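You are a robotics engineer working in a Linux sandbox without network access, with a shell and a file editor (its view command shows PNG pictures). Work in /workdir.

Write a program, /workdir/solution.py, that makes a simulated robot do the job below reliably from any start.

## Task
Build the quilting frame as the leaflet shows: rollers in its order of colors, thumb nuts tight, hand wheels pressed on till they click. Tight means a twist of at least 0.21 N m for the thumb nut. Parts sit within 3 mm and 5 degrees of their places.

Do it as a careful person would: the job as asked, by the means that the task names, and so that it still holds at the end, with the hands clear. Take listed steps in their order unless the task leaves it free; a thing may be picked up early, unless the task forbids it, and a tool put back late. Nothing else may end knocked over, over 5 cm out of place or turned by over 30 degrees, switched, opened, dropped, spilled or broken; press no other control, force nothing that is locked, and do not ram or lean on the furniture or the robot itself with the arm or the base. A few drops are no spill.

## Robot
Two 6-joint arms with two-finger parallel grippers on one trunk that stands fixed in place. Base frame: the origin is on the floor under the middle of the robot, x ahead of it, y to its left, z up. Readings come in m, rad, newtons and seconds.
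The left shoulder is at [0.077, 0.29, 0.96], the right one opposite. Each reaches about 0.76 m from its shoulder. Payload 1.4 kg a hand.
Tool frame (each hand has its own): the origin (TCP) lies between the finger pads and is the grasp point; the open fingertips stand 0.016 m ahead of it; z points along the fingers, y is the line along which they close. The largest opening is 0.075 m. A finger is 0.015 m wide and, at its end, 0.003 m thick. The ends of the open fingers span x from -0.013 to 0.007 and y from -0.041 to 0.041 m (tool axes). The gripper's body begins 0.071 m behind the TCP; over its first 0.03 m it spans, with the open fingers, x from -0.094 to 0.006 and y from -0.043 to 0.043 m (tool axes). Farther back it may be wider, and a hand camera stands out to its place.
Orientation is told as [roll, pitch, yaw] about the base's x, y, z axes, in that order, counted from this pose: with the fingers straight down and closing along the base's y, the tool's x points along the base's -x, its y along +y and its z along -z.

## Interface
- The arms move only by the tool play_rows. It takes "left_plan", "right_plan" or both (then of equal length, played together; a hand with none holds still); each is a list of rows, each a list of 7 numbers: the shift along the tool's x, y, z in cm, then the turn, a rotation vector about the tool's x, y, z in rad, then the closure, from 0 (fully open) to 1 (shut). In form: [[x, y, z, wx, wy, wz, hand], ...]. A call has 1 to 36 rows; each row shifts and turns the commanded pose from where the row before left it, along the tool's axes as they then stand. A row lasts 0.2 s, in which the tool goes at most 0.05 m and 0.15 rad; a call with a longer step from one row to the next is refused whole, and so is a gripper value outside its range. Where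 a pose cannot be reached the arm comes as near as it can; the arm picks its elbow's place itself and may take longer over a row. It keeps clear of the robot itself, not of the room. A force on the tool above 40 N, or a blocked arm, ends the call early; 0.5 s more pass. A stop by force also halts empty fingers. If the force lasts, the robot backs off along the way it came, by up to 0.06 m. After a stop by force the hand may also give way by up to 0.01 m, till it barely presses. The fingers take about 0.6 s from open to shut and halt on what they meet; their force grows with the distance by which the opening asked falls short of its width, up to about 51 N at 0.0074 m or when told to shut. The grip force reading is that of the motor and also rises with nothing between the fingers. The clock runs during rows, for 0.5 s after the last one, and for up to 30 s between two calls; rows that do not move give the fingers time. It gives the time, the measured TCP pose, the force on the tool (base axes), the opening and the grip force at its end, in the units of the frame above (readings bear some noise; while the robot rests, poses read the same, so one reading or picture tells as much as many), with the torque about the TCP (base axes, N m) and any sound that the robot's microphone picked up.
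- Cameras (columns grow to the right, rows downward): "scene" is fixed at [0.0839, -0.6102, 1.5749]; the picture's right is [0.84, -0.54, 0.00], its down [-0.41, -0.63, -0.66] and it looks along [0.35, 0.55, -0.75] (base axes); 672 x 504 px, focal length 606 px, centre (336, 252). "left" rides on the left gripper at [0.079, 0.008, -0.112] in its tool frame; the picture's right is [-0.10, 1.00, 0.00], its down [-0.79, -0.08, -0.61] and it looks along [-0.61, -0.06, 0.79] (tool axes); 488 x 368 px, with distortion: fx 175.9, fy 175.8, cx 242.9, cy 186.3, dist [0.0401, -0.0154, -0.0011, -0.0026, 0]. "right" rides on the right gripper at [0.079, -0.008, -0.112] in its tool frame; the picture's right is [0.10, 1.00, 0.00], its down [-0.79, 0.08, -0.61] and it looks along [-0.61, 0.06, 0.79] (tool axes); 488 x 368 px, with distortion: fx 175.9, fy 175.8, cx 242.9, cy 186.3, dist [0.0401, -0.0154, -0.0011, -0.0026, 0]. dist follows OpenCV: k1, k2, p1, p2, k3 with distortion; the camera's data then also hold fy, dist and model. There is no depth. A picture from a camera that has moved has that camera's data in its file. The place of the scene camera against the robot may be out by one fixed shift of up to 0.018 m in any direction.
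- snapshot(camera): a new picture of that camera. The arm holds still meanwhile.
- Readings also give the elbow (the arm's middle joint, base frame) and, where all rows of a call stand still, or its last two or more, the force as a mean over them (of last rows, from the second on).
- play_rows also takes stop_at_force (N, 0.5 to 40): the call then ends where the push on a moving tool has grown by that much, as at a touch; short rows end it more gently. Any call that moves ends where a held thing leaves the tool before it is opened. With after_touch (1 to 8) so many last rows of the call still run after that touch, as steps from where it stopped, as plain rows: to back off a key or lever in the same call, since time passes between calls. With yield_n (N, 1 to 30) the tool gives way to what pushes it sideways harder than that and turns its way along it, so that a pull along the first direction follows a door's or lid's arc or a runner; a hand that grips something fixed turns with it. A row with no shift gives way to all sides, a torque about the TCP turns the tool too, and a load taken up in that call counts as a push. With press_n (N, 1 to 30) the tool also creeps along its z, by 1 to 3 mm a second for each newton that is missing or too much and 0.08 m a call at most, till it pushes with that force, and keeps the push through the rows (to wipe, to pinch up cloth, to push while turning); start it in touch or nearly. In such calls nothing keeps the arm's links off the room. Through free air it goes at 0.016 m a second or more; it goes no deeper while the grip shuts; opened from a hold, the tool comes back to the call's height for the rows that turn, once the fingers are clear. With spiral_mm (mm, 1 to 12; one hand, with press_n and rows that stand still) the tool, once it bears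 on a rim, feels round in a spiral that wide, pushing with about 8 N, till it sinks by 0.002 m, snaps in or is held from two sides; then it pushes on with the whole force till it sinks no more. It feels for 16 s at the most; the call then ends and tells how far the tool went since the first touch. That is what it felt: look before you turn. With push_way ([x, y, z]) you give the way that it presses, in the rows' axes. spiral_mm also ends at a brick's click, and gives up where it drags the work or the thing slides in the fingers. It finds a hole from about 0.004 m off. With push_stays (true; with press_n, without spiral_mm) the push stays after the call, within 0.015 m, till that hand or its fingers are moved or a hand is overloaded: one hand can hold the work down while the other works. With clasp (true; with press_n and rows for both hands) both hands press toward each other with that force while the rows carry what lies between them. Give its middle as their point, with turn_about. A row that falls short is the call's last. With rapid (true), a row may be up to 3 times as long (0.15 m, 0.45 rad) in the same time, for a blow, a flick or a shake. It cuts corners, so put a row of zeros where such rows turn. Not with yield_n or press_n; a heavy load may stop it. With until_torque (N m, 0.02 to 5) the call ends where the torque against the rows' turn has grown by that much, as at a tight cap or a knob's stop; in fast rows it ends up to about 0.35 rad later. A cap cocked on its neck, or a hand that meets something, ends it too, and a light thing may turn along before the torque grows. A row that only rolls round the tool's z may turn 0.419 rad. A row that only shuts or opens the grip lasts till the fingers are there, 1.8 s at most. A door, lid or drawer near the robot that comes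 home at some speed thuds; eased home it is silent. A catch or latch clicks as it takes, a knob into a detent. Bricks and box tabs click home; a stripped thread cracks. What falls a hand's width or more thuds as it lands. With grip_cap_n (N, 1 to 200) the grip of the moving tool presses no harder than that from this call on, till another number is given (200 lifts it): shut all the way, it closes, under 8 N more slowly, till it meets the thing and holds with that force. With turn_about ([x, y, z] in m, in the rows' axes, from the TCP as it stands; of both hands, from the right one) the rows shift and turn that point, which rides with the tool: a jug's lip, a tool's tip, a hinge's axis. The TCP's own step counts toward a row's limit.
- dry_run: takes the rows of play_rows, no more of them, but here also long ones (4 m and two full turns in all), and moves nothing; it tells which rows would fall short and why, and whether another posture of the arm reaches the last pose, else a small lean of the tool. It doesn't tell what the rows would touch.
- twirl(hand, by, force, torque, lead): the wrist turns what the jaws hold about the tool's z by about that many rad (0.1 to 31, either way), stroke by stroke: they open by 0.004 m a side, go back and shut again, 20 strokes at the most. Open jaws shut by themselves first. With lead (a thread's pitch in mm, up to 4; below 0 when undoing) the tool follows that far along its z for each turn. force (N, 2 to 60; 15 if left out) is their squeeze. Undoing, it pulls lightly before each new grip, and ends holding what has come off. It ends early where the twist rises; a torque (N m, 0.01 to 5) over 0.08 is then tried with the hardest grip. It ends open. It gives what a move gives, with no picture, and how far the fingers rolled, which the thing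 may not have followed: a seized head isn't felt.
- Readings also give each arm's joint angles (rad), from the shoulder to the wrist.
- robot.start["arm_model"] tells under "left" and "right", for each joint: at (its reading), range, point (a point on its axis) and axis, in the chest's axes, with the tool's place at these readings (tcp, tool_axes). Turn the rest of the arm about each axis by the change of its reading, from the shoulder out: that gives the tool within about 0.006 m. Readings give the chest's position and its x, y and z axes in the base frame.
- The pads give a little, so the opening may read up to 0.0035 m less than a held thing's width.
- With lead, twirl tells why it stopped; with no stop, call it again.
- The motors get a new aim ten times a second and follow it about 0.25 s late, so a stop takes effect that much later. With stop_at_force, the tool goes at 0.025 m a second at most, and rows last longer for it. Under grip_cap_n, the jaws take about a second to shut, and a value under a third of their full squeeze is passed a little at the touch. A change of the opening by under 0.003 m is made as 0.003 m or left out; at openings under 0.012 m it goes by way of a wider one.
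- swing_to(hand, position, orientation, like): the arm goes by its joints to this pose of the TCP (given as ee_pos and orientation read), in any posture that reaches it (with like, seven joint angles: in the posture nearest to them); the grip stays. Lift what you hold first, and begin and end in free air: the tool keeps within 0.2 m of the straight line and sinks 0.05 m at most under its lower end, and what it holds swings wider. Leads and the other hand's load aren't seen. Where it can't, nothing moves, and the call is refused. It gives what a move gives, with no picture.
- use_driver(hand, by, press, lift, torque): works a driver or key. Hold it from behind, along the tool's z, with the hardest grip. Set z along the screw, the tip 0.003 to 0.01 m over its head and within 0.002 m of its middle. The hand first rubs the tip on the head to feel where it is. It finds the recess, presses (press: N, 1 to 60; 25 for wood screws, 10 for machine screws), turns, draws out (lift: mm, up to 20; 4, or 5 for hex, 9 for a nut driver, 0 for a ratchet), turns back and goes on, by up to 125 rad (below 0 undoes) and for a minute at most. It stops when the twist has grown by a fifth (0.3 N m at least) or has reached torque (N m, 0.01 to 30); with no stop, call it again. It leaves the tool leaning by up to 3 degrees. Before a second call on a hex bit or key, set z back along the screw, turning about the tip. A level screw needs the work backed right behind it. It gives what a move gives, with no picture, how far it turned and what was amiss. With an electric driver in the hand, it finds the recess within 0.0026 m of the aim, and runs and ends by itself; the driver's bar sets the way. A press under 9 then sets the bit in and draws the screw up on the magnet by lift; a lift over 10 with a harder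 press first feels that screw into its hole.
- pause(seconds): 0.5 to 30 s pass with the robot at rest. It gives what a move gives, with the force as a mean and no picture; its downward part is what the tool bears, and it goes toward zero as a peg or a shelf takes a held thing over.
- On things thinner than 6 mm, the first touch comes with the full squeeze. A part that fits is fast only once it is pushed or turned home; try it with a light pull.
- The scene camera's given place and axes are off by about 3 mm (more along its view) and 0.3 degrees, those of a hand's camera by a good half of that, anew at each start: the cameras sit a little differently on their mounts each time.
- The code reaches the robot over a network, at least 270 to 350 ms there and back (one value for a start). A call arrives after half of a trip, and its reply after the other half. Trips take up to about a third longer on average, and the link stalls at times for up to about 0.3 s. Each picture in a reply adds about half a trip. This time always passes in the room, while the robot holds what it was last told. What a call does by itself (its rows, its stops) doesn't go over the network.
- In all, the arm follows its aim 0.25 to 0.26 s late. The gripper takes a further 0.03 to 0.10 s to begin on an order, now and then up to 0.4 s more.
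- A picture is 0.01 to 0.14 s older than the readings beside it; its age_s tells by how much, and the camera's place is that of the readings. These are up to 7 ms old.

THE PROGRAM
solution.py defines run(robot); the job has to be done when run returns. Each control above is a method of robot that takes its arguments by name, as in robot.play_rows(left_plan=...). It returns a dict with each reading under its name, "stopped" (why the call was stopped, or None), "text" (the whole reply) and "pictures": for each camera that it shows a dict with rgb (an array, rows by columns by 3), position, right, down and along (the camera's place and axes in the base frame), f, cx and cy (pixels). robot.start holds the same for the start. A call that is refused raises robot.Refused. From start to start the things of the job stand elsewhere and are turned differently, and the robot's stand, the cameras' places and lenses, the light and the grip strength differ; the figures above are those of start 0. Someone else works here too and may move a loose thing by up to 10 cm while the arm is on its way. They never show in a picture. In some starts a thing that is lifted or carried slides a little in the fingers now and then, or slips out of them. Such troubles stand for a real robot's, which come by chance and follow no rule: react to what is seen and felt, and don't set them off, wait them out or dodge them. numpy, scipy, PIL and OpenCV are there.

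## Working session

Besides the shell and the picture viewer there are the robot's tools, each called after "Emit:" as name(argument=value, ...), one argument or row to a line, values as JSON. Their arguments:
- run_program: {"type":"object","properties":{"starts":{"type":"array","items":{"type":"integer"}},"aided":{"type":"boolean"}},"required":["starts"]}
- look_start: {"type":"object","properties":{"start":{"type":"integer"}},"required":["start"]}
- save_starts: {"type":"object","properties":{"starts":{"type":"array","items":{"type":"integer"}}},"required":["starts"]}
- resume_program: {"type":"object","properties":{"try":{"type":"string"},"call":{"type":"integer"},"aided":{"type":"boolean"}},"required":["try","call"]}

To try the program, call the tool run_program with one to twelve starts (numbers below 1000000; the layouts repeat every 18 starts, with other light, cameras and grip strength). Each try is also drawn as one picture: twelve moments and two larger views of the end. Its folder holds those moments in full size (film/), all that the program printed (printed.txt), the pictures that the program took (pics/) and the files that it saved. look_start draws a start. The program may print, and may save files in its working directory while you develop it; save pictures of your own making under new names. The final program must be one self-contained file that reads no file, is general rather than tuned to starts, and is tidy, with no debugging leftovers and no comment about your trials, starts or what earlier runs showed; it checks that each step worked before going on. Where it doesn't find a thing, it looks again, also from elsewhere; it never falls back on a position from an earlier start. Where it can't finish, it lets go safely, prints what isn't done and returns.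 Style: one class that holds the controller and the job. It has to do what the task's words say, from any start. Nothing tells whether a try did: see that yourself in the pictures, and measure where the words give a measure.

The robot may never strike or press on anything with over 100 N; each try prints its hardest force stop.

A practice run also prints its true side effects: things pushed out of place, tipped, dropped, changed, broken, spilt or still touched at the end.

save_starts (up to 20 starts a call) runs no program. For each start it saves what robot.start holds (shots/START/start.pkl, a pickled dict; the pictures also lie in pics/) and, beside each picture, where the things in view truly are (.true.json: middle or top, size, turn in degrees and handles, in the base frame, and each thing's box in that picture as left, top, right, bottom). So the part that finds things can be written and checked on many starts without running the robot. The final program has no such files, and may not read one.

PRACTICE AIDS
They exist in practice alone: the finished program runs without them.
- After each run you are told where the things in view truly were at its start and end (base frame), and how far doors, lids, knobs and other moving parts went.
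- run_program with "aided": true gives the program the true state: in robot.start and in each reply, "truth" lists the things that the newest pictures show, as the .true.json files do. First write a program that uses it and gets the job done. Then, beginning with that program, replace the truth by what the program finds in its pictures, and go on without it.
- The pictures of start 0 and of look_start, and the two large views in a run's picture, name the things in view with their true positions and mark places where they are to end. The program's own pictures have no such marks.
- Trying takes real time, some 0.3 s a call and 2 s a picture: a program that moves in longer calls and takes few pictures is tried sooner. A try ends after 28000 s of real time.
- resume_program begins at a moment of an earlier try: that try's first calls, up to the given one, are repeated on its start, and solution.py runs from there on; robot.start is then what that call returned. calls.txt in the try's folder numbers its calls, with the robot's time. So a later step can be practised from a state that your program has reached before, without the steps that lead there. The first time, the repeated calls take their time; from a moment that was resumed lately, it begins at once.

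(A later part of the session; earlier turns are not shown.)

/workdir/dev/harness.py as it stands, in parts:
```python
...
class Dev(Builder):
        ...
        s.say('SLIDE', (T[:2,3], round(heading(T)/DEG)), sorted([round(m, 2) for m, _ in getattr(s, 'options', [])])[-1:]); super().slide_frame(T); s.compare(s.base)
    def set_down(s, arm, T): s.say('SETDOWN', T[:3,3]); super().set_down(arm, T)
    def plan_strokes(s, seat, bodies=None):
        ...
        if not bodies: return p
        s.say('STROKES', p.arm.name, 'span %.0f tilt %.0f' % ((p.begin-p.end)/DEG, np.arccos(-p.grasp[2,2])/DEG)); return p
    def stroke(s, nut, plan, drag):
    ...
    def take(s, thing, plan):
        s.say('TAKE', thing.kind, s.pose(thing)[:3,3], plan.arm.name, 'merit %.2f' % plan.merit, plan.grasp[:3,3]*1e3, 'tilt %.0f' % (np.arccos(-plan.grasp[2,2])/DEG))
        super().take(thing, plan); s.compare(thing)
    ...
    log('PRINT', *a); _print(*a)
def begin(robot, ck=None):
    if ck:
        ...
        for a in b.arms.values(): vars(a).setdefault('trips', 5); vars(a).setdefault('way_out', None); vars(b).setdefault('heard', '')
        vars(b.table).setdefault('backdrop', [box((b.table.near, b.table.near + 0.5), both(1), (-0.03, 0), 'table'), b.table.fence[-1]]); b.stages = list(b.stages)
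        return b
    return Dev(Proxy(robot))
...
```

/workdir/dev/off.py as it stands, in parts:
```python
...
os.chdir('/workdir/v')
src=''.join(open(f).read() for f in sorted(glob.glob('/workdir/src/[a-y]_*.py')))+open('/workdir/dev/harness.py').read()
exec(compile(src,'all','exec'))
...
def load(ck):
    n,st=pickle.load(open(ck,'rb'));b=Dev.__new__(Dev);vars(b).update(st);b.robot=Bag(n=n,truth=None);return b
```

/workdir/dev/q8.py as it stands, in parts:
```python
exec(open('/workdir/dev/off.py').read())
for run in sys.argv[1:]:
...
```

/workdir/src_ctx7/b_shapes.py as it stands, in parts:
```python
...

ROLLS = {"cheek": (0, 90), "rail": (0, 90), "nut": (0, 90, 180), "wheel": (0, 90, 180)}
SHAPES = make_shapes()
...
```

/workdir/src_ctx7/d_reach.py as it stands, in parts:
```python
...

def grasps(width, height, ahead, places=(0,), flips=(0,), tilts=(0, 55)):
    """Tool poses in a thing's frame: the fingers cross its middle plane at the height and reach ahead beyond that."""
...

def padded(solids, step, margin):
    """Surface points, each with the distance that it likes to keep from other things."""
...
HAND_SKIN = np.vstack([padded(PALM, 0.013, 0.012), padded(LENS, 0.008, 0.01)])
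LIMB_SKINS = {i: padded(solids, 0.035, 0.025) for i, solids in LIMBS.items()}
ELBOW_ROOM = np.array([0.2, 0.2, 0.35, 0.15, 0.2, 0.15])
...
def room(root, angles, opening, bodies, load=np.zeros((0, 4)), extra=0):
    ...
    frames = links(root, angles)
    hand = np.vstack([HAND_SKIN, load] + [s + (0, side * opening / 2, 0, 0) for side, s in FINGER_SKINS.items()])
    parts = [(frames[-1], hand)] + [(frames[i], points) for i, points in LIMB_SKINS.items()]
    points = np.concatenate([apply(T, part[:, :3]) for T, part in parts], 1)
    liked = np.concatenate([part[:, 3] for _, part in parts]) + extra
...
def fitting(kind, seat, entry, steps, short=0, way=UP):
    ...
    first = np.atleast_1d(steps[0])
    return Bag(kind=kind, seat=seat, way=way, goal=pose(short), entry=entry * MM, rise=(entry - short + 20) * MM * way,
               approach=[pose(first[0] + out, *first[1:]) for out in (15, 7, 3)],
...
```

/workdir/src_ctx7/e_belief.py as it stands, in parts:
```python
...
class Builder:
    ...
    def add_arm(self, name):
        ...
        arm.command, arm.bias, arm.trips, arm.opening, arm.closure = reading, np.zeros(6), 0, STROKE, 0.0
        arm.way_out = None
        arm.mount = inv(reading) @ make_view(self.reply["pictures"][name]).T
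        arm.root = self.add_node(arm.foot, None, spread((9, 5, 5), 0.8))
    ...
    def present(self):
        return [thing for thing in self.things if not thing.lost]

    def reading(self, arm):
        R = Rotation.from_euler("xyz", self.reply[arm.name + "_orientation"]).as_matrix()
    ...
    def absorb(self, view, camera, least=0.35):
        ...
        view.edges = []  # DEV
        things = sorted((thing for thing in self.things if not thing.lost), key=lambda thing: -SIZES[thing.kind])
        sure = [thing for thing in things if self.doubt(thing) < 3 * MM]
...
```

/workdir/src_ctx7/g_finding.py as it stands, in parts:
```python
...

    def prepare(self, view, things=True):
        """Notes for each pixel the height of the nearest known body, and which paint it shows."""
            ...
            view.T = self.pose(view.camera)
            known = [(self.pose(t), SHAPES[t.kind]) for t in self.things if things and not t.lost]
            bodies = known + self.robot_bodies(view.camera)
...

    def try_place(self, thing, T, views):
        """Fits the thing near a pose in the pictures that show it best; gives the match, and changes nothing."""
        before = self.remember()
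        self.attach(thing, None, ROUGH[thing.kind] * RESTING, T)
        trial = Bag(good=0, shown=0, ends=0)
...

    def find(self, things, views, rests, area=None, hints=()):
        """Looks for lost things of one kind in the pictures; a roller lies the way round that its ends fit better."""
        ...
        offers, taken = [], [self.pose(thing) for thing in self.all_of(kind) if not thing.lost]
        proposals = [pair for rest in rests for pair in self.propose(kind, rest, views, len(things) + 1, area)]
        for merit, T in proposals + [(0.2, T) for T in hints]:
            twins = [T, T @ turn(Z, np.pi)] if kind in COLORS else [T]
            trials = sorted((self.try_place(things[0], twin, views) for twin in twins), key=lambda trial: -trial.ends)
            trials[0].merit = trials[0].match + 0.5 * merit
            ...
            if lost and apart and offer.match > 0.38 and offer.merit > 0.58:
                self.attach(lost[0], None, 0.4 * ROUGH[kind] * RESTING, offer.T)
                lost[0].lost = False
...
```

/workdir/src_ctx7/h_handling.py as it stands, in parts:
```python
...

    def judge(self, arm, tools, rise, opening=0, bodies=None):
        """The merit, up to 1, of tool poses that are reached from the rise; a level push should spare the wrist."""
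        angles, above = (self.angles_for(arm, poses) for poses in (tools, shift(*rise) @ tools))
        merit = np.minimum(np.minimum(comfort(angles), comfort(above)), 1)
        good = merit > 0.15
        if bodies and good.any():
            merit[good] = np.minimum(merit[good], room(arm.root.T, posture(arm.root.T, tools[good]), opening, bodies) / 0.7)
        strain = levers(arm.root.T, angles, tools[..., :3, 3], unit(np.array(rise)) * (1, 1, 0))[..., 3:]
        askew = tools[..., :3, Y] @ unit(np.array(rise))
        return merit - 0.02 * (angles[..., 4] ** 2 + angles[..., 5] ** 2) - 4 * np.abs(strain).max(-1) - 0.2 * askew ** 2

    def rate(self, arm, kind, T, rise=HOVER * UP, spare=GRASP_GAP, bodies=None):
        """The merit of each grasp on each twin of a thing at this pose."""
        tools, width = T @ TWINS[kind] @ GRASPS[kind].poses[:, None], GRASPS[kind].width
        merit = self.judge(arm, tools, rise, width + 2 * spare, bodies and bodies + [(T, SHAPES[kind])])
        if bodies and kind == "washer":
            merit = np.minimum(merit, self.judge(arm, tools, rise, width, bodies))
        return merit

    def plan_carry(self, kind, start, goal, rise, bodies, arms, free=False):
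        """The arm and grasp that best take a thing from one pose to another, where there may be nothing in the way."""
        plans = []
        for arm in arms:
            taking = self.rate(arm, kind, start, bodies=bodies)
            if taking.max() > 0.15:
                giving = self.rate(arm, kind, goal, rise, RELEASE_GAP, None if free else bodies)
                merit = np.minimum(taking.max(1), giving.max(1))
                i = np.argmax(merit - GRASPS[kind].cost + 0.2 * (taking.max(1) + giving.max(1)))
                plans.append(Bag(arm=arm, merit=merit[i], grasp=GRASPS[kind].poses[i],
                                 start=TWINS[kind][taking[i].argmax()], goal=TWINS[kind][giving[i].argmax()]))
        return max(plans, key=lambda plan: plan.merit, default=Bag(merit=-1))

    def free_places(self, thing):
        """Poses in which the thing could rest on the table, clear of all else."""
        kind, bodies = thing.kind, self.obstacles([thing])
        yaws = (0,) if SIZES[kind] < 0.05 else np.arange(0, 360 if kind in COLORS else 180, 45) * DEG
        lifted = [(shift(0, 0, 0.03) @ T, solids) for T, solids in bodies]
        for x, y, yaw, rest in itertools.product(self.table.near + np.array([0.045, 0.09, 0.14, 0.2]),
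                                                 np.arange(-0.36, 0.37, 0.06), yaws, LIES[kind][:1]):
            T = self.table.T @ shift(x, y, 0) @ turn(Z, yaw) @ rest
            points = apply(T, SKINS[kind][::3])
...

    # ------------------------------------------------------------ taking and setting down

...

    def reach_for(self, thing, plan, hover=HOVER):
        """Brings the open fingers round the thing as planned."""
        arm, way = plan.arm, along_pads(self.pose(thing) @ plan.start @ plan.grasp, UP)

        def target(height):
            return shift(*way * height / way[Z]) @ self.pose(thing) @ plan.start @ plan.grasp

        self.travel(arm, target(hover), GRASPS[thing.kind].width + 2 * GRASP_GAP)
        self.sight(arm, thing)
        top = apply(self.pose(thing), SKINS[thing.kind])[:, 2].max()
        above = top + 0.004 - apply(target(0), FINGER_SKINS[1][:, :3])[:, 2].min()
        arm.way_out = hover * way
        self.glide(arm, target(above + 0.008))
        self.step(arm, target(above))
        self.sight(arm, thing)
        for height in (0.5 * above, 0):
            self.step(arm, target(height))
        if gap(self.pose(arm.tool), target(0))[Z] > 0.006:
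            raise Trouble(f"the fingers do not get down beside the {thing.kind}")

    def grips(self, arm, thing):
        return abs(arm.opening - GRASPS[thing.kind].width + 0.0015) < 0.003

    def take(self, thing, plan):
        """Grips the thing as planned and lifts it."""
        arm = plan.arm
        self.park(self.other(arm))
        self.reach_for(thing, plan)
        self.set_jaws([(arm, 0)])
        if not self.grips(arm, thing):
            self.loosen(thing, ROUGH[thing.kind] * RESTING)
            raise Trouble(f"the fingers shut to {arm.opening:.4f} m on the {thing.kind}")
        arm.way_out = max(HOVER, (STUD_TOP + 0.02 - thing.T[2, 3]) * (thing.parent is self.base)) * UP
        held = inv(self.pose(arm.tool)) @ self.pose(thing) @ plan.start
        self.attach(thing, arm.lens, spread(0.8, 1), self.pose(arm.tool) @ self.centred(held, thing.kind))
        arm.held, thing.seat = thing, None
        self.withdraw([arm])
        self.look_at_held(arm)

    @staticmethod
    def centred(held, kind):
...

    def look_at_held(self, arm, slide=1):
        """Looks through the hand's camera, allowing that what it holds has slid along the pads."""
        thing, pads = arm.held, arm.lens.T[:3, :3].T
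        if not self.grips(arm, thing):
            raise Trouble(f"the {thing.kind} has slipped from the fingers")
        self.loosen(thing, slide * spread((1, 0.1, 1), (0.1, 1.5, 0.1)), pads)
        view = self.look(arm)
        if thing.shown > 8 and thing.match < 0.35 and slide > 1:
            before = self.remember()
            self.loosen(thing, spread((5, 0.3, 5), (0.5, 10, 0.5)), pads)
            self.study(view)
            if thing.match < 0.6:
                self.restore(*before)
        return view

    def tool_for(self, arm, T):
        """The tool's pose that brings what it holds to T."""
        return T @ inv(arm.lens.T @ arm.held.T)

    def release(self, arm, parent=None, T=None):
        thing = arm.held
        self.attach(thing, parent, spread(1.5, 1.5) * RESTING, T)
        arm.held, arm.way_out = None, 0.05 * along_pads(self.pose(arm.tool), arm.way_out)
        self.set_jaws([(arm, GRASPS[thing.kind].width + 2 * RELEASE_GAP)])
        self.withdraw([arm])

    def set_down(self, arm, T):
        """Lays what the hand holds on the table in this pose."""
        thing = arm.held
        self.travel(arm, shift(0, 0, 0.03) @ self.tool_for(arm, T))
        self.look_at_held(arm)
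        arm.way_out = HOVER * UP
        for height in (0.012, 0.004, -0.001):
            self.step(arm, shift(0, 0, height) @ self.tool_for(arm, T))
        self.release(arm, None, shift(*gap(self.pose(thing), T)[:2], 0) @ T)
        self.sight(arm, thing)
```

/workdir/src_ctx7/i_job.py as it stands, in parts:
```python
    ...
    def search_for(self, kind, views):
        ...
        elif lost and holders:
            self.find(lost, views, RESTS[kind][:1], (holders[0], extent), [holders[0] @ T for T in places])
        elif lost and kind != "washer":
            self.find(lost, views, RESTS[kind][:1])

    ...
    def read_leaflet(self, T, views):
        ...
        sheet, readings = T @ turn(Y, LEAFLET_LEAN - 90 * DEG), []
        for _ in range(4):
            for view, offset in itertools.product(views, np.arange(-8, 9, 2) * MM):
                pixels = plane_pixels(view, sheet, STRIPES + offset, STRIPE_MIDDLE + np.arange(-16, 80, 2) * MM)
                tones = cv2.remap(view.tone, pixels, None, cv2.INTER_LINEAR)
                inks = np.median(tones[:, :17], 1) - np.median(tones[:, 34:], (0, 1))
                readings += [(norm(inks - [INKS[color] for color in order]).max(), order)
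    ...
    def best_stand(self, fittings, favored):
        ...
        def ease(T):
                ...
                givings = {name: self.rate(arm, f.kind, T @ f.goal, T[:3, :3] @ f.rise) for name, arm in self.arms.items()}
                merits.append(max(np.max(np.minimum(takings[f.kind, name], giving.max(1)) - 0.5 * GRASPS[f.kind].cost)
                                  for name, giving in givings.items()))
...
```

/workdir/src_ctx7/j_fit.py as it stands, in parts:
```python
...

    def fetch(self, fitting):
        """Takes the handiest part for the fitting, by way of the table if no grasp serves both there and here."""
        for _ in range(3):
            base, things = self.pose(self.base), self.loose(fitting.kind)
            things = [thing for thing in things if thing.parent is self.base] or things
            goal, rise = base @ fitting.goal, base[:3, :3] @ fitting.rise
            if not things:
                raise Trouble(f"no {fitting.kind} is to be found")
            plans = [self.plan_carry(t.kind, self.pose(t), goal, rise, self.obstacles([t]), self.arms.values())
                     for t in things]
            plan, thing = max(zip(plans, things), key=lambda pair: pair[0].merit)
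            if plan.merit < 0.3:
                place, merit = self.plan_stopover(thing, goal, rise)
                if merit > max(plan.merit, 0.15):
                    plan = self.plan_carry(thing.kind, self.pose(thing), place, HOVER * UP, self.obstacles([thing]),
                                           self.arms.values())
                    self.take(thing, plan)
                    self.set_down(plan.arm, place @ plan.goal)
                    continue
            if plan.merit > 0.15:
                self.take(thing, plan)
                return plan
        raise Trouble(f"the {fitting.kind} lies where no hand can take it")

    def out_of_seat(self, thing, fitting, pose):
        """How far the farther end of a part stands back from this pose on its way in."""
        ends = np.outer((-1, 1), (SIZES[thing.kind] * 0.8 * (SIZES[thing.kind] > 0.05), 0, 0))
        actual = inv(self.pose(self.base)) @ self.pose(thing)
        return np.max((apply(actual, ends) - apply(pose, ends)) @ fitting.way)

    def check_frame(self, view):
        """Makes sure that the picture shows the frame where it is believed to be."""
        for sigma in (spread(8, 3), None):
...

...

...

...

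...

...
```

```bash
cd /workdir && cat > dev/p1.py <<'E'
exec(open('/workdir/dev/ed.py').read())
cut('src/d_reach.py','def grasps(','def padded(','''def grasps(width, height, ahead, places=(0,), flips=(0,), tilts=(0, 55), within=np.eye(4), widest=STROKE, sink=0):
    """Tool poses in a thing's frame: the fingers cross its middle plane at the height and reach ahead beyond that.

    They open no wider than widest, and go down by sink at the last, onto what the thing lies on.
    """
    return [(within @ pointing((x, 0, height(tilt)), flip, tilt) @ shift(0, 0, ahead - FINGERTIP),
             width, widest, sink, 0.25 * min(tilt ** 2, 1) + 4 * abs(x) + 100 * sink)
            for x, flip, tilt in itertools.product(places, flips, np.arange(tilts[0], tilts[1] + 1, 5) * DEG)]


def low_grasps(width, floor, ahead, **more):
    """Grasps whose lowest corner stays at the floor height."""
    return grasps(width, lambda tilt: floor + ahead * np.cos(tilt) + 0.007 * abs(np.sin(tilt)), ahead, **more)


def grasp_table(rows):
    fields = [("pose", float, (4, 4))] + [(name, float) for name in ("width", "widest", "sink", "cost")]
    return np.array(rows, fields).view(np.recarray)


def make_grasps():
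    """For each part its usual grasps, and those with the further ones that take it when it has fallen over."""
    either = dict(flips=(0, np.pi))
    usual = {
        "cheek": grasps(0.02, lambda tilt: 0.036, 0.012, places=(-0.03, 0, 0.03)),
        "rail": low_grasps(0.02, 0.003, 0.006, places=(-0.04, -0.02, 0, 0.02, 0.04), tilts=(0, 45)),
        "washer": grasps(0.022, lambda tilt: 0.001, 0.005) + low_grasps(0.022, 0.002, -0.002, tilts=(0, 25), sink=0.004),
        "nut": low_grasps(0.0266, 0.0035, 0.006),
        "wheel": low_grasps(0.0306, 0.003, 0.005, tilts=(-30, 55)),
    }
    for color in COLORS:
        usual[color] = grasps(0.025, lambda tilt: 0, 0.006, places=(-0.04, -0.02, 0, 0.02, 0.04), tilts=(0, 45), **either)
    further = {
        "cheek": low_grasps(CHEEK_HEIGHT, 0.003, 0.006, places=both(0.029), tilts=(0, 45), **either,
                            within=inv(LIES["cheek"][1]) @ shift(0, -CHEEK_HEIGHT / 2, 0)),
        "rail": low_grasps(RAIL_HEIGHT, 0.0115, 0.004, places=(-0.03, 0, 0.03), tilts=(0, 25), **either,
                           within=inv(LIES["rail"][1]) @ shift(0, -RAIL_HEIGHT / 2, 0)),
    }
    for x in both(0.029):
        tooth = shift(x, 0, 0) @ turn(Z, 90 * DEG)
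        further["cheek"] += low_grasps(0.0448, 0.0445, 0.004, tilts=(-50, 80), within=tooth, widest=0.0535)
    for kind, width in (("nut", 0.0266), ("wheel", 0.0306)):
        further[kind] = [row for within in (np.eye(4), inv(LIES[kind][-1]))
                         for row in low_grasps(width, 0.003, 0.005, tilts=(-90, 90), within=within)]
    return ({kind: grasp_table(rows) for kind, rows in usual.items()},
            {kind: grasp_table(rows + further.get(kind, [])) for kind, rows in usual.items()})


def jaws_for(grasp, spare):
    return np.minimum(grasp.width + 2 * spare, grasp.widest)


FINGERTIP = 0.016
GRASPS, ALL_GRASPS = make_grasps()
BACKING = grasp_table(grasps(0, lambda tilt: 0, 0, tilts=(-30, 45)))
TWINS = {"cheek": turn(Z, np.array([0, np.pi])), "rail": turn(Z, np.array([0, np.pi])),
         **dict.fromkeys(ROUND, turn(Z, np.arange(0, 360, 10) * DEG)),
         **dict.fromkeys(COLORS, turn(X, np.arange(-50, 51, 10) * DEG))}
# How a fallen part may be laid down besides upright: its roll as it is let go, and the roll at which it comes to rest.
DROPS = {"cheek": [(90, 90)], "rail": [(40, 0), (90, 90)], **dict.fromkeys(("nut", "wheel"), [(20, 0), (90, 90), (105, 90)])}


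''')
sub('src/d_reach.py',
('LIMB_SKINS = {','HAND_CORNERS = np.vstack([PALM[0].corners, LENS[0].corners])\nLIMB_SKINS = {'),
('''    hand = np.vstack([HAND_SKIN, load] + [s + (0, side * opening / 2, 0, 0) for side, s in FINGER_SKINS.items()])
    parts = [(frames[-1], hand)] + [(frames[i], points) for i, points in LIMB_SKINS.items()]
''','''    parts = [(frames[-1], np.vstack([HAND_SKIN, load]))] + [(frames[i], points) for i, points in LIMB_SKINS.items()]
    for side, points in FINGER_SKINS.items():
        parts.append((frames[-1].copy(), points))
        parts[-1][0][:, :3, 3] += side / 2 * np.reshape(opening, (-1, 1)) * frames[-1][:, :3, Y]
'''))
sub('src/b_shapes.py',('"nut": (0, 90, 180)','"nut": (0, 48.5, 90, 180)'))

cut('src/h_handling.py','    def judge(','    # ------------------------------------------------------------ taking and','''    def judge(self, arm, tools, rise, opening=0, bodies=None):
        """The merit, up to 1, of tool poses that are reached from the rise; a level push should spare the wrist."""
        angles, above = (self.angles_for(arm, poses) for poses in (tools, shift(*rise) @ tools))
        headroom = (apply(tools, HAND_CORNERS)[..., Z].min(-1) - TABLE) / 0.007
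        merit = np.minimum(np.minimum(comfort(angles), comfort(above)), np.minimum(headroom, 1))
        good = merit > 0.15
        if bodies and good.any():
            free = room(arm.root.T, posture(arm.root.T, tools[good]), np.broadcast_to(opening, good.shape)[good], bodies)
            merit[good] = np.minimum(merit[good], free / 0.7)
        strain = levers(arm.root.T, angles, tools[..., :3, 3], unit(np.array(rise)) * (1, 1, 0))[..., 3:]
        askew = tools[..., :3, Y] @ unit(np.array(rise))
        return merit - 0.02 * (angles[..., 4] ** 2 + angles[..., 5] ** 2) - 4 * np.abs(strain).max(-1) - 0.2 * askew ** 2

    def rate(self, arm, kind, T, rise=HOVER * UP, spare=GRASP_GAP, bodies=None, tables=GRASPS):
        """The merit of each grasp on each twin of a thing at this pose; under a washer, the fingers must miss its rib."""
        table = tables[kind]
        tools = T @ TWINS[kind] @ table.pose[:, None]
        merit = self.judge(arm, tools, rise, jaws_for(table, spare)[:, None], bodies and bodies + [(T, SHAPES[kind])])
        if bodies and kind == "washer" and T[2, 3] < TABLE + 2 * RIB_TOP:
            merit = np.minimum(merit, self.judge(arm, tools, rise, table.width[:, None], bodies))
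        return merit

    def plan_carry(self, kind, start, goal, rise, bodies, arms, free=False, tables=GRASPS):
        """The arm and grasp that best take a thing from one pose to another, where there may be nothing in the way."""
        plans = []
        for arm in arms:
            taking = self.rate(arm, kind, start, bodies=bodies, tables=tables)
            if taking.max() > 0.15:
                giving = self.rate(arm, kind, goal, rise, RELEASE_GAP, None if free else bodies, tables)
                merit = np.minimum(taking.max(1), giving.max(1))
                i = np.argmax(merit - tables[kind].cost + 0.2 * (taking.max(1) + giving.max(1)) - (merit < 0.15))
                plans.append(Bag(arm=arm, merit=merit[i], grasp=tables[kind][i],
                                 start=TWINS[kind][taking[i].argmax()], goal=TWINS[kind][giving[i].argmax()]))
        return max(plans, key=lambda plan: plan.merit - 25 * plan.grasp.sink, default=Bag(merit=-1))

    def free_places(self, thing, drops):
        """Pairs of poses, clear of all else, in which the thing could be let go and come to rest, and a toll for each."""
        kind, bodies, places = thing.kind, self.obstacles([thing]), []
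        lifted = [(shift(0, 0, 0.03) @ T, solids) for T, solids in bodies]
        for rolls in [(0, 0)] + drops:
            drop, rest = (resting(SHAPES[kind], roll) for roll in rolls)
            yaws = [0] if kind in ROUND and not rolls[0] else np.arange(0, 360, 45) * DEG
            for x, y, yaw in itertools.product((0.045, 0.09, 0.14, 0.2), np.arange(-0.36, 0.37, 0.06), yaws):
                T = self.table.T @ shift(self.table.near + x, y, 0) @ turn(Z, yaw)
                points = apply(T @ rest, SKINS[kind][::3])
                on_table = apply(inv(self.table.T), points)[:, 0].min() > self.table.near + 0.015
                if on_table and clearance(points + 0.03 * UP, lifted).min() > 0.022:
                    places.append((T @ drop, T @ rest, 0.1 * (rolls[0] != rolls[1] or kind == "washer")))
        if kind == "washer":
            taken = [self.pose(other)[:3, 3] for other in self.loose(kind) if other is not thing]
            ribs = [strip.T @ T for strip in self.all_of("strip") if not strip.lost for T in HOLDERS[kind][2]]
            places += [(T, T, 0) for T in ribs if all(norm(T[:3, 3] - point) > 0.035 for point in taken)]
        if not places:
            raise Trouble(f"there is no room on the table for the {kind}")
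        return map(np.array, zip(*places))

    def plan_stopover(self, thing, goal, rise):
        """The first move of the best way to the goal over the table: for a new grasp, the other hand or to set it upright.

        The places are first rated as if nothing stood near them, and in full only as they come to look best.
        """
        kind, bodies, start = thing.kind, self.obstacles([thing]), self.pose(thing)
        fallen = kind in DROPS and start[2, 2] < 0.9
        tables = ALL_GRASPS if fallen else GRASPS
        drops, rests, tolls = self.free_places(thing, DROPS[kind] if fallen else [])

        def merits(T, *more, bodies=None):
            return np.array([self.rate(arm, kind, T, *more, bodies=bodies, tables=tables).max(1) - 0.5 * tables[kind].cost
                             for arm in self.arms.values()], np.float32)

        def shared(a, b):
            return np.minimum(a, b).max((-1, -2))

        leaving, arriving = merits(start, bodies=bodies), merits(goal, rise, RELEASE_GAP, bodies=bodies)
        arriving[:, len(GRASPS[kind]):] = -1
        giving, taking = np.array([merits(T) for T in drops]), np.array([merits(T) for T in rests])
        links_, checked = np.array([shared(row, giving) for row in taking]), set()
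        while True:
            first, value = shared(leaving, giving) - tolls, shared(taking, arriving)
            for _ in range(3):
                value = np.maximum(value, np.minimum(links_ - tolls, value).max(1) * 0.8)
            best = np.argmax(np.minimum(first, value) + 0.1 * (first + value) - 0.3 * norm((rests - start)[:, :3, 3]))
            if best in checked:
                merit = min(first[best], value[best])
                plan = self.plan_carry(kind, start, drops[best], HOVER * UP, bodies, self.arms.values(), tables=tables)
                return Bag(thing=thing, plan=plan, drop=drops[best], rest=rests[best], merit=min(merit, plan.merit))
            giving[best] = merits(drops[best], HOVER * UP, RELEASE_GAP, bodies=bodies)
            taking[best] = merits(rests[best], bodies=bodies)
            links_[best], links_[:, best] = shared(taking[best], giving), shared(taking, giving[best])
            checked.add(best)

''')
cut('src/h_handling.py','    def reach_for(','    def look_at_held(','''    def reach_for(self, thing, plan, hover=HOVER):
        """Brings the open fingers round the thing as planned."""
        arm, way = plan.arm, along_pads(self.pose(thing) @ plan.start @ plan.grasp.pose, UP)

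        def target(height):
            return shift(*way * height / way[Z]) @ self.pose(thing) @ plan.start @ plan.grasp.pose

        arm.grasp = plan.grasp
        self.travel(arm, target(hover), jaws_for(plan.grasp, GRASP_GAP))
        self.sight(arm, thing)
        top = apply(self.pose(thing), SKINS[thing.kind])[:, 2].max()
        above = max(top + 0.004 - apply(target(0), FINGER_SKINS[1][:, :3])[:, 2].min(), 0.006)
        arm.way_out = hover * way
        self.glide(arm, target(above + 0.008))
        self.step(arm, target(above))
        self.sight(arm, thing)
        for height in (0.5 * above, -plan.grasp.sink):
            self.step(arm, target(height))
        if gap(self.pose(arm.tool), target(0))[Z] > 0.006:
            raise Trouble(f"the fingers do not get down beside the {thing.kind}")

    @staticmethod
    def grips(arm):
        return abs(arm.opening - arm.grasp.width + 0.0015) < 0.003

    def take(self, thing, plan):
        """Grips the thing as planned and lifts it, off the studs or its journal if it is on the frame."""
        arm = plan.arm
        self.park(self.other(arm))
        self.reach_for(thing, plan)
        self.set_jaws([(arm, 0)])
        if not self.grips(arm):
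            self.loosen(thing, ROUGH[thing.kind] * RESTING)
            raise Trouble(f"the fingers shut to {arm.opening:.4f} m on the {thing.kind}")
        arm.way_out = max(HOVER, (STUD_TOP + 0.02 - thing.T[2, 3]) * (thing.parent is self.base)) * UP
        if thing.kind == "wheel" and self.seat_near(thing, 0.02):
            arm.way_out = self.pose(self.base)[:3, :3] @ RIGHT * 0.04
        held = inv(self.pose(arm.tool)) @ self.pose(thing) @ plan.start
        self.attach(thing, arm.lens, spread(0.8, 1), self.pose(arm.tool) @ self.squared(held, plan.grasp.pose))
        arm.held, thing.seat = thing, None
        self.withdraw([arm])
        self.look_at_held(arm, 1.5)

    @staticmethod
    def squared(held, grasp):
        """A thing's pose in the tool's frame once the pads have left it only its offset along them from the grasp."""
        offset = held @ grasp
        return shift(*offset[:3, 3] * (1, 0, 1)) @ turn(Y, np.arctan2(offset[0, 2], offset[2, 2])) @ inv(grasp)

''')
cut('src/h_handling.py','    def look_at_held(',None,'''    def look_at_held(self, arm, slide=1):
        """Looks through the hand's camera, allowing that what it holds has slid along the pads; over 1, even far."""
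        thing, pads = arm.held, arm.lens.T[:3, :3].T
        if not self.grips(arm):
            raise Trouble(f"the {thing.kind} has slipped from the fingers")
        self.loosen(thing, slide * spread((1, 0.1, 1), (0.1, 1.5, 0.1)), pads)
        view = self.look(arm)
        if slide > 1 and thing.shown > 8:
            match, before = thing.match, self.remember()
            self.loosen(thing, spread((5, 0.3, 5), (0.3, 7, 0.3)), pads)
            self.study(view)
            if thing.match < max(0.3 + 0.7 * match, 0.55):
                self.restore(*before)
        return view

    def tool_for(self, arm, T):
        """The tool's pose that brings what it holds to T."""
        return T @ inv(arm.lens.T @ arm.held.T)

    def release(self, arm, parent=None, T=None):
        thing = arm.held
        self.attach(thing, parent, spread(1.5, 1.5) * RESTING, T)
        arm.held, arm.way_out = None, 0.05 * along_pads(self.pose(arm.tool), arm.way_out)
        self.set_jaws([(arm, jaws_for(arm.grasp, RELEASE_GAP))])
        self.withdraw([arm])

    def set_down(self, arm, drop, rest):
        """Lets what the hand holds go on the table in the one pose, and sees it come to rest in the other."""
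        thing = arm.held
        self.travel(arm, shift(0, 0, 0.03) @ self.tool_for(arm, drop))
        self.look_at_held(arm, 1.5)
        arm.way_out = HOVER * UP
        for height in (0.012, 0.004, -0.001):
            self.step(arm, shift(0, 0, height) @ self.tool_for(arm, drop))
        self.release(arm, None, shift(*gap(self.pose(thing), drop)[:2], 0) @ rest)
        self.sight(arm, thing)
''')
sub('src/i_job.py',('- 0.5 * GRASPS[f.kind].cost)','- 0.5 * GRASPS[f.kind].cost)'))
cut('src/j_fit.py','    def fetch(','    def out_of_seat(','''    def fetch(self, fitting):
        """Takes the handiest part for the fitting, by way of the table if no grasp serves both there and here."""
        for _ in range(6):
            base, things = self.pose(self.base), self.loose(fitting.kind)
            things = [thing for thing in things if thing.parent is self.base] or things
            goal, rise = base @ fitting.goal, base[:3, :3] @ fitting.rise
            if not things:
                raise Trouble(f"no {fitting.kind} is to be found")
            plans = [self.plan_carry(t.kind, self.pose(t), goal, rise, self.obstacles([t]), self.arms.values())
                     for t in things]
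            plan, thing = max(zip(plans, things), key=lambda pair: pair[0].merit)
            if plan.merit < 0.3:
                stop = max((self.plan_stopover(t, goal, rise) for t in things), key=lambda stop: stop.merit)
                if stop.merit > max(plan.merit, 0.1):
                    self.take(stop.thing, stop.plan)
                    self.set_down(stop.plan.arm, stop.drop @ stop.plan.goal, stop.rest @ stop.plan.goal)
                    continue
            if plan.merit < 0.15:
                break
            self.take(thing, plan)
            return plan
        raise Trouble(f"the {fitting.kind} lies where no hand can take it")

    def seat_near(self, thing, within):
        """The open fitting, if any, whose part would sit within this distance of the thing, and that part's pose."""
        reach = 0.8 * SIZES[thing.kind] * (thing.kind not in ROUND)
        probes = [(-reach, 0, 0), (reach, 0, 0), (0, 0, 0.015 * (thing.kind not in COLORS))]
        actual = apply(inv(self.pose(self.base)) @ self.pose(thing), probes)
        for fitting in itertools.chain(*self.stages):
            for rest in fitting.rest @ TWINS[fitting.kind]:
                if fitting.kind == thing.kind and not fitting.thing and norm(apply(rest, probes) - actual).max() < within:
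                    return fitting, rest
        return None

''')
sub('src/d_reach.py',('goal=pose(short), entry','goal=pose(short), rest=pose(short * (kind == "nut")),\n               entry'))
sub('src/j_fit.py',
('''        rest = (fitting.goal if fitting.kind == "nut" else fitting.seat) @ plan.goal
        self.release(arm, self.base, self.pose(self.base) @ rest)
        thing.seat, thing.left, fitting.thing = fitting.seat, THREAD, thing
        self.confirm(arm, fitting, rest)
''','''        self.release(arm, self.base, self.pose(self.base) @ fitting.rest @ plan.goal)
        self.confirm(arm, thing, fitting, fitting.rest @ plan.goal)
'''),
('''    def confirm(self, arm, fitting, rest):
        """Makes sure that the part sits where it was let go, by a second look from elsewhere if the first leaves doubt."""
        thing = fitting.thing
''','''    def confirm(self, arm, thing, fitting, rest):
        """Makes sure that the part sits in its place, by a second look from elsewhere if the first leaves doubt."""
'''),
('''self.pose(self.base) @ rest)
                return
        thing.seat, thing.lost, fitting.thing = None, thing.match <= 0.22, None
''','''self.pose(self.base) @ rest)
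                thing.seat, thing.left, fitting.thing = fitting.seat, THREAD, thing
                return
        thing.lost = thing.match <= 0.22
'''),
('''            for merit, grasp, cost in zip(merits, GRASPS["nut"].poses, GRASPS["nut"].cost):
                length, first = longest_run(merit > 0.55)
                plans.append(Bag(arm=arm, grasp=grasp, merit=min(length / 18, 1) * (1 - 2 * cost), end=first * 10 * DEG,
                                 begin=(first + length - 1) * 10 * DEG))''','''            for merit, grasp in zip(merits, GRASPS["nut"]):
                length, first = longest_run(merit > 0.55)
                plans.append(Bag(arm=arm, grasp=grasp, merit=min(length / 18, 1) * (1 - 2 * grasp.cost),
                                 begin=(first + length - 1) * 10 * DEG, end=first * 10 * DEG))'''),
('[1:]) @ plan.grasp\n','[1:]) @ plan.grasp.pose\n'),
('self.grips(arm, nut)','self.grips(arm)'),
('GRASPS["nut"].width + 2 * TURNING_GAP','jaws_for(plan.grasp, TURNING_GAP)'),
('@ plan.start @ plan.grasp)','@ plan.start @ plan.grasp.pose)'),
('BACKING.poses','BACKING.pose'),
('self.grips(arm, arm.held)','self.grips(arm)'),
('''        for _ in range(5):
            self.check_frame(self.look_at_held(arm, 1.5))
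''','''        for _ in range(4):
            self.check_frame(self.look_at_held(arm, 1.5))
            if thing.kind not in ROUND:
                self.look()
'''),
)
cut('src/j_fit.py','    def put_aside(','    def persist(','''    def put_aside(self, arm):
        """Lays what the hand holds on the table nearby, upright if the grasp allows."""
        thing = arm.held
        drops, rests, tolls = self.free_places(thing, DROPS.get(thing.kind, []))
        tolls = tolls + 0.3 * norm((rests - self.pose(thing))[:, :3, 3]) + 0.4 * (rests[:, 2, 2] < 0.9)
        drops, rests = ((poses[:, None] @ TWINS[thing.kind]).reshape(-1, 4, 4) for poses in (drops, rests))
        tools, tolls = self.tool_for(arm, drops), np.repeat(tolls, len(TWINS[thing.kind]))
        likely = np.argsort(tolls - self.judge(arm, tools, HOVER * UP))[:600]
        merit = self.judge(arm, tools[likely], HOVER * UP, jaws_for(arm.grasp, RELEASE_GAP), self.obstacles())
        best = likely[np.argmax(merit - tolls[likely])]
        self.set_down(arm, drops[best], rests[best])

    def find_fallen(self, thing, views):
        """Looks for a part in any way that it may lie on the table or the frame, or on its way into a seat."""
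        kind, base = thing.kind, self.pose(self.base)
        rests = [(rest, None) for rest in RESTS[kind]]
        hints = [base @ pose for fitting in itertools.chain(*self.stages) if fitting.kind == kind and not fitting.thing
                 for pose in (fitting.rest, *fitting.steps[4::2])]
        if kind != "base" and not self.base.lost:
            rests += [(shift(0, 0, height) @ rest, (base, (0.125, 0.135)))
                      for height in (BOARD_TOP, CHEEK_TOP, RAIL_TOP) for rest in LIES[kind]]
        self.find([thing], views, rests, hints, RESTING if kind == "base" else 1)

    def find_again(self, thing):
        """Looks for a lost thing, first round the place where it was last and then all over the table."""
        views, last = [], self.pose(thing)[:3, 3]
        for wide in (last[2] < TABLE - 0.01, True, True):
            if wide:
                fresh = self.sweep(self.rng.uniform(-0.5, 0.5, 6))
            else:
                fresh = [self.view_of(np.r_[last[:2], TABLE], yaw) for yaw in (-0.5, 0.5)]
                for arm in self.arms.values():
                    self.park(arm)
                fresh.append(self.snap())
            views += [self.study(view) for view in fresh]
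            for search in (self.find_fallen, self.find_fallen, lambda *_: self.search_for(thing.kind, views)):
                search(thing, views)
                if not thing.lost:
                    views.append(self.study(self.view_of(self.pose(thing)[:3, 3], distance=0.22)))
                    thing.lost = thing.shown > 5 and thing.match < 0.4
                    if not thing.lost:
                        return

    def take_stock(self, thing):
        """Notes if a part that was found again lies on the frame, or has even dropped into its seat."""
        local = inv(self.pose(self.base)) @ self.pose(thing)
        if np.abs(local[:2, 3]).max() < 0.14 and local[2, 3] > BOARD_TOP / 2:
            self.attach(thing, self.base, spread(1, 1))
        seat = self.seat_near(thing, 0.003)
        if seat and thing.kind != "wheel":
            self.confirm(None, thing, *seat)

    def recover(self):
        self.free_hands()
        for thing in self.things:
            if thing.lost and thing.kind in PARTS:
                self.find_again(thing)
                if not thing.lost and thing is not self.base:
                    self.take_stock(thing)

''')
sub('src/j_fit.py',("            self.study(self.view_of(self.pose(thing)[:3, 3], distance=0.22) if attempt else self.snap(arm))",
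"            self.study(self.snap(arm) if arm and not attempt else self.view_of(self.pose(thing)[:3, 3], distance=0.22))"))
sub('src/g_finding.py',
('def try_place(self, thing, T, views):','def try_place(self, thing, T, views, free=RESTING):'),
('self.attach(thing, None, ROUGH[thing.kind] * RESTING, T)','self.attach(thing, None, ROUGH[thing.kind] * free, T)'),
('def find(self, things, views, rests, area=None, hints=()):','def find(self, things, views, rests, hints=(), free=RESTING):'),
('''        proposals = [pair for rest in rests for pair in self.propose(kind, rest, views, len(things) + 1, area)]
        for merit, T in proposals + [(0.2, T) for T in hints]:''','''        proposals = [pair for rest, area in rests for pair in self.propose(kind, rest, views, len(things) + 1, area)]
        for merit, T in sorted(proposals, key=lambda pair: -pair[0])[:10] + [(0.2, T) for T in hints]:'''),
('self.try_place(things[0], twin, views)','self.try_place(things[0], twin, views, free)'),
('0.4 * ROUGH[kind] * RESTING, offer.T','0.4 * ROUGH[kind] * free, offer.T'),
('for t in self.things if things and not t.lost]','for t in self.present()]'),
('def prepare(self, view, things=True):','def prepare(self, view):'),
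)
sub('src/i_job.py',
('self.find(lost, views, RESTS[kind][:1], (holders[0], extent), [holders[0] @ T for T in places])','self.find(lost, views, [(RESTS[kind][0], (holders[0], extent))], [holders[0] @ T for T in places])'),
('self.find(lost, views, RESTS[kind][:1])','self.find(lost, views, [(RESTS[kind][0], None)])'))
sub('src/e_belief.py',('''        return [thing for thing in self.things if not thing.lost]

    def reading''','''        """The things whose places are known."""
        return [thing for thing in self.things if not (thing.lost or thing.parent is self.base and self.base.lost)]

    def reading'''),
('sorted((thing for thing in self.things if not thing.lost), key','sorted(self.present(), key'),
('arm.way_out = None\n','arm.way_out = arm.grasp = None\n'))
sub('dev/harness.py',("plan.grasp[:3,3]*1e3, 'tilt %.0f' % (np.arccos(-plan.grasp[2,2])/DEG)","plan.grasp.pose[:3,3]*1e3, 'w %.0f tilt %.0f' % (plan.grasp.width*1e3, np.arccos(-(s.pose(thing) @ plan.start @ plan.grasp.pose)[2,2])/DEG)"),
("np.arccos(-p.grasp[2,2])","np.arccos(-p.grasp.pose[2,2])"),
("def set_down(s, arm, T): s.say('SETDOWN', T[:3,3]); super().set_down(arm, T)","def set_down(s, arm, T, R): s.say('SETDOWN', T[:3,3], T[2,:3], R[2,:3]); super().set_down(arm, T, R)"),
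("b.stages = list(b.stages)\n","upgrade(b)\n"),
("def begin(robot","""def upgrade(b):
    for st, new in zip(b.stages, make_stages([f.kind for f in b.stages[1]])):
        for f, g in zip(st, new): vars(f).update({k: v for k, v in vars(g).items() if k not in ('thing', 'done')})
    for a in b.arms.values(): vars(a).setdefault('grasp', None)
def begin(robot"""))
sub('dev/off.py',('truth=None);return b','truth=None);upgrade(b);return b'))
E
python3 dev/p1.py && cat > dev/q9.py <<'E'
exec(open('/workdir/dev/off.py').read())
import time
# offline: lay a part down fallen and walk the stopover chain
def chain(b,thing,f):
    base=b.pose(b.base); goal,rise=base@f.goal,base[:3,:3]@f.rise; out=[]
    for k in range(6):
        t0=time.time()
        p=b.plan_carry(thing.kind,b.pose(thing),goal,rise,b.obstacles([thing]),b.arms.values())
        if p.merit<0.3:
            s=b.plan_stopover(thing,goal,rise)
            if s.merit>max(p.merit,.1):
                q=s.plan; t1=(b.pose(thing)@q.start@q.grasp.pose); t2=s.drop@q.goal@q.grasp.pose
                out.append('%s w%.0f m%.2f/%.2f tilt%.0f>%.0f @(%.2f %.2f) roll%.0f>%.0f %.0fs'%(q.arm.name[0],q.grasp.width*1e3,s.merit,q.merit,np.arccos(-t1[2,2])/DEG,np.arccos(-t2[2,2])/DEG,*s.rest[:2,3],np.arccos(s.drop[2,2])/DEG,np.arccos(min(1,s.rest[2,2]))/DEG,time.time()-t0))
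                thing.T=s.rest@q.goal; continue
        out.append('FINAL %.2f'%p.merit); break
    return out
if __name__=='__main__':
    rng=np.random.default_rng(int(sys.argv[5]) if len(sys.argv)>5 else 0)
    for n in range(int(sys.argv[4])):
        b=load(sys.argv[1]); kind=sys.argv[2]; roll=float(sys.argv[3])
        thing=b.loose(kind)[0]; f=[f for st in b.stages for f in st if f.kind==kind and not f.done][0]
        lifted=[(shift(0,0,.03)@T,s) for T,s in b.obstacles([thing])]
        p0=thing.T[:2,3].copy()
        while True:
            T=shift(*(p0+rng.normal(0,.05,2)),TABLE)@turn(Z,rng.uniform(-.6,.6)+np.pi*rng.integers(2) if SIZES[kind]>.05 else rng.uniform(0,6.28))@resting(SHAPES[kind],roll)
            if clearance(apply(T,SKINS[kind])+.03*UP,lifted).min()>.008 and T[0,3]>.39 and T[1,3]>-.45: break
        thing.T=T; print(kind,T[:2,3],round(heading(T)/DEG),*chain(b,thing,f),sep=' | ',flush=True)
E
python3 dev/q9.py runs/027_start43/ck_k1.pkl cheek 90 3; python3 dev/q9.py runs/027_start43/ck_k6.pkl rail 90 3
```

```text
cheek [ 0.477 -0.169] 7 r w45 m0.53/0.62 tilt40>50 @(0.50 -0.24) roll0>0 1s FINAL 0.79
cheek [ 0.442 -0.224] 25 r w45 m0.43/0.55 tilt30>60 @(0.40 -0.18) roll0>0 1s FINAL 0.79
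cheek [ 0.496 -0.16 ] 2 r w45 m0.54/0.63 tilt40>50 @(0.50 -0.24) roll0>0 1s FINAL 0.79
rail [ 0.491 -0.334] 7 r w14 m0.61/0.96 tilt0>0 @(0.56 -0.30) roll90>90 2s r w14 m0.12/0.22 tilt0>50 @(0.56 -0.30) roll40>0 3s FINAL 0.85
rail [ 0.538 -0.3  ] 148 r w14 m0.61/0.95 tilt5>5 @(0.56 -0.30) roll90>90 2s r w14 m0.12/0.22 tilt0>50 @(0.56 -0.30) roll40>0 3s FINAL 0.85
rail [ 0.494 -0.341] -167 r w14 m0.61/0.96 tilt10>10 @(0.56 -0.36) roll90>90 2s r w14 m0.13/0.23 tilt5>50 @(0.56 -0.36) roll40>0 3s FINAL 0.86
```

```bash
cd /workdir && sed -i 's/"rail": \[(40, 0), (90, 90)\]/"rail": [(45, 0), (90, 90)]/' src/d_reach.py && python3 dev/q9.py runs/027_start43/ck_k6.pkl rail 90 4;  for r in 48.5 90 180; do python3 dev/q9.py runs/027_start43/ck_k8.pkl nut $r 3; done; for r in 90 180; do python3 dev/q9.py runs/024_start0/ck_k11.pkl wheel $r 3; done;  python3 dev/q9.py runs/027_start43/ck_k8.pkl washer 0 3; python3 dev/q9.py runs/027_start43/ck_survey.pkl cheek 90 5
```

```text
rail [ 0.491 -0.334] 7 r w14 m0.63/0.96 tilt0>0 @(0.56 -0.30) roll90>90 2s r w14 m0.49/0.59 tilt0>45 @(0.56 -0.30) roll45>0 2s FINAL 0.85
rail [ 0.538 -0.3  ] 148 r w14 m0.63/0.95 tilt5>5 @(0.56 -0.30) roll90>90 2s r w14 m0.49/0.59 tilt0>45 @(0.56 -0.30) roll45>0 2s FINAL 0.85
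rail [ 0.494 -0.341] -167 r w14 m0.63/0.96 tilt10>10 @(0.56 -0.36) roll90>90 2s r w14 m0.49/0.60 tilt10>46 @(0.56 -0.36) roll45>0 3s FINAL 0.86
rail [ 0.509 -0.325] 2 r w14 m0.63/0.96 tilt0>0 @(0.56 -0.30) roll90>90 2s r w14 m0.49/0.59 tilt0>45 @(0.56 -0.30) roll45>0 3s FINAL 0.85
nut [ 0.531 -0.421] 15 FINAL 0.98
nut [ 0.53  -0.441] -32 FINAL 0.93
nut [ 0.59  -0.367] -164 FINAL 0.93
nut [ 0.531 -0.421] 15 r w27 m0.86/0.93 tilt50>50 @(0.50 -0.36) roll90>90 27s FINAL 0.97
nut [ 0.53  -0.441] -32 FINAL 0.95
nut [ 0.59  -0.367] -164 FINAL 0.93
nut [ 0.531 -0.421] 15 r w27 m0.86/0.93 tilt40>50 @(0.50 -0.36) roll90>90 27s FINAL 0.97
nut [ 0.53  -0.441] -32 r w27 m0.86/0.93 tilt40>50 @(0.50 -0.36) roll90>90 25s FINAL 0.97
nut [ 0.59  -0.367] -164 r w27 m0.86/0.93 tilt40>50 @(0.50 -0.36) roll90>90 27s FINAL 0.97
wheel [0.577 0.33 ] 15 l w31 m0.50/0.94 tilt11>11 @(0.56 0.36) roll90>90 29s l w31 m0.59/0.95 tilt36>35 @(0.40 0.18) roll20>0 28s FINAL 0.64
wheel [0.576 0.309] -32 l w31 m0.59/0.86 tilt50>40 @(0.40 0.18) roll0>0 28s FINAL 0.64
wheel [0.508 0.305] 1 l w31 m0.59/0.97 tilt30>40 @(0.40 0.18) roll20>0 32s FINAL 0.64
wheel [0.577 0.33 ] 15 l w31 m0.50/0.82 tilt40>36 @(0.56 0.36) roll105>90 27s l w31 m0.59/0.95 tilt36>35 @(0.40 0.18) roll20>0 28s FINAL 0.64
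wheel [0.576 0.309] -32 l w31 m0.50/0.82 tilt40>36 @(0.56 0.36) roll105>90 30s l w31 m0.59/0.95 tilt36>35 @(0.40 0.18) roll20>0 29s FINAL 0.64
wheel [0.508 0.305] 1 l w31 m0.50/0.92 tilt20>55 @(0.40 0.24) roll105>90 31s l w31 m0.59/0.98 tilt25>45 @(0.40 0.18) roll20>0 29s FINAL 0.64
washer [0.645 0.452] -164 FINAL -1.00
washer [0.463 0.394] -97 l w22 m0.37/0.57 tilt5>5 @(0.53 0.40) roll0>0 3s FINAL 0.68
washer [0.6   0.457] 10 l w22 m0.36/0.57 tilt20>20 @(0.58 0.40) roll0>0 1s FINAL 0.68
cheek [ 0.47  -0.226] 7 r w45 m0.52/0.61 tilt40>50 @(0.50 -0.24) roll0>0 1s FINAL 0.78
cheek [ 0.489 -0.217] 2 r w45 m0.53/0.62 tilt40>50 @(0.50 -0.24) roll0>0 1s FINAL 0.78
cheek [ 0.5  -0.21] -4 r w45 m0.54/0.63 tilt40>50 @(0.50 -0.24) roll0>0 1s FINAL 0.78
cheek [ 0.459 -0.235] 5 r w45 m0.13/0.22 tilt40>50 @(0.50 -0.24) roll0>0 1s FINAL 0.78
cheek [ 0.468 -0.274] 178 FINAL -1.00
```

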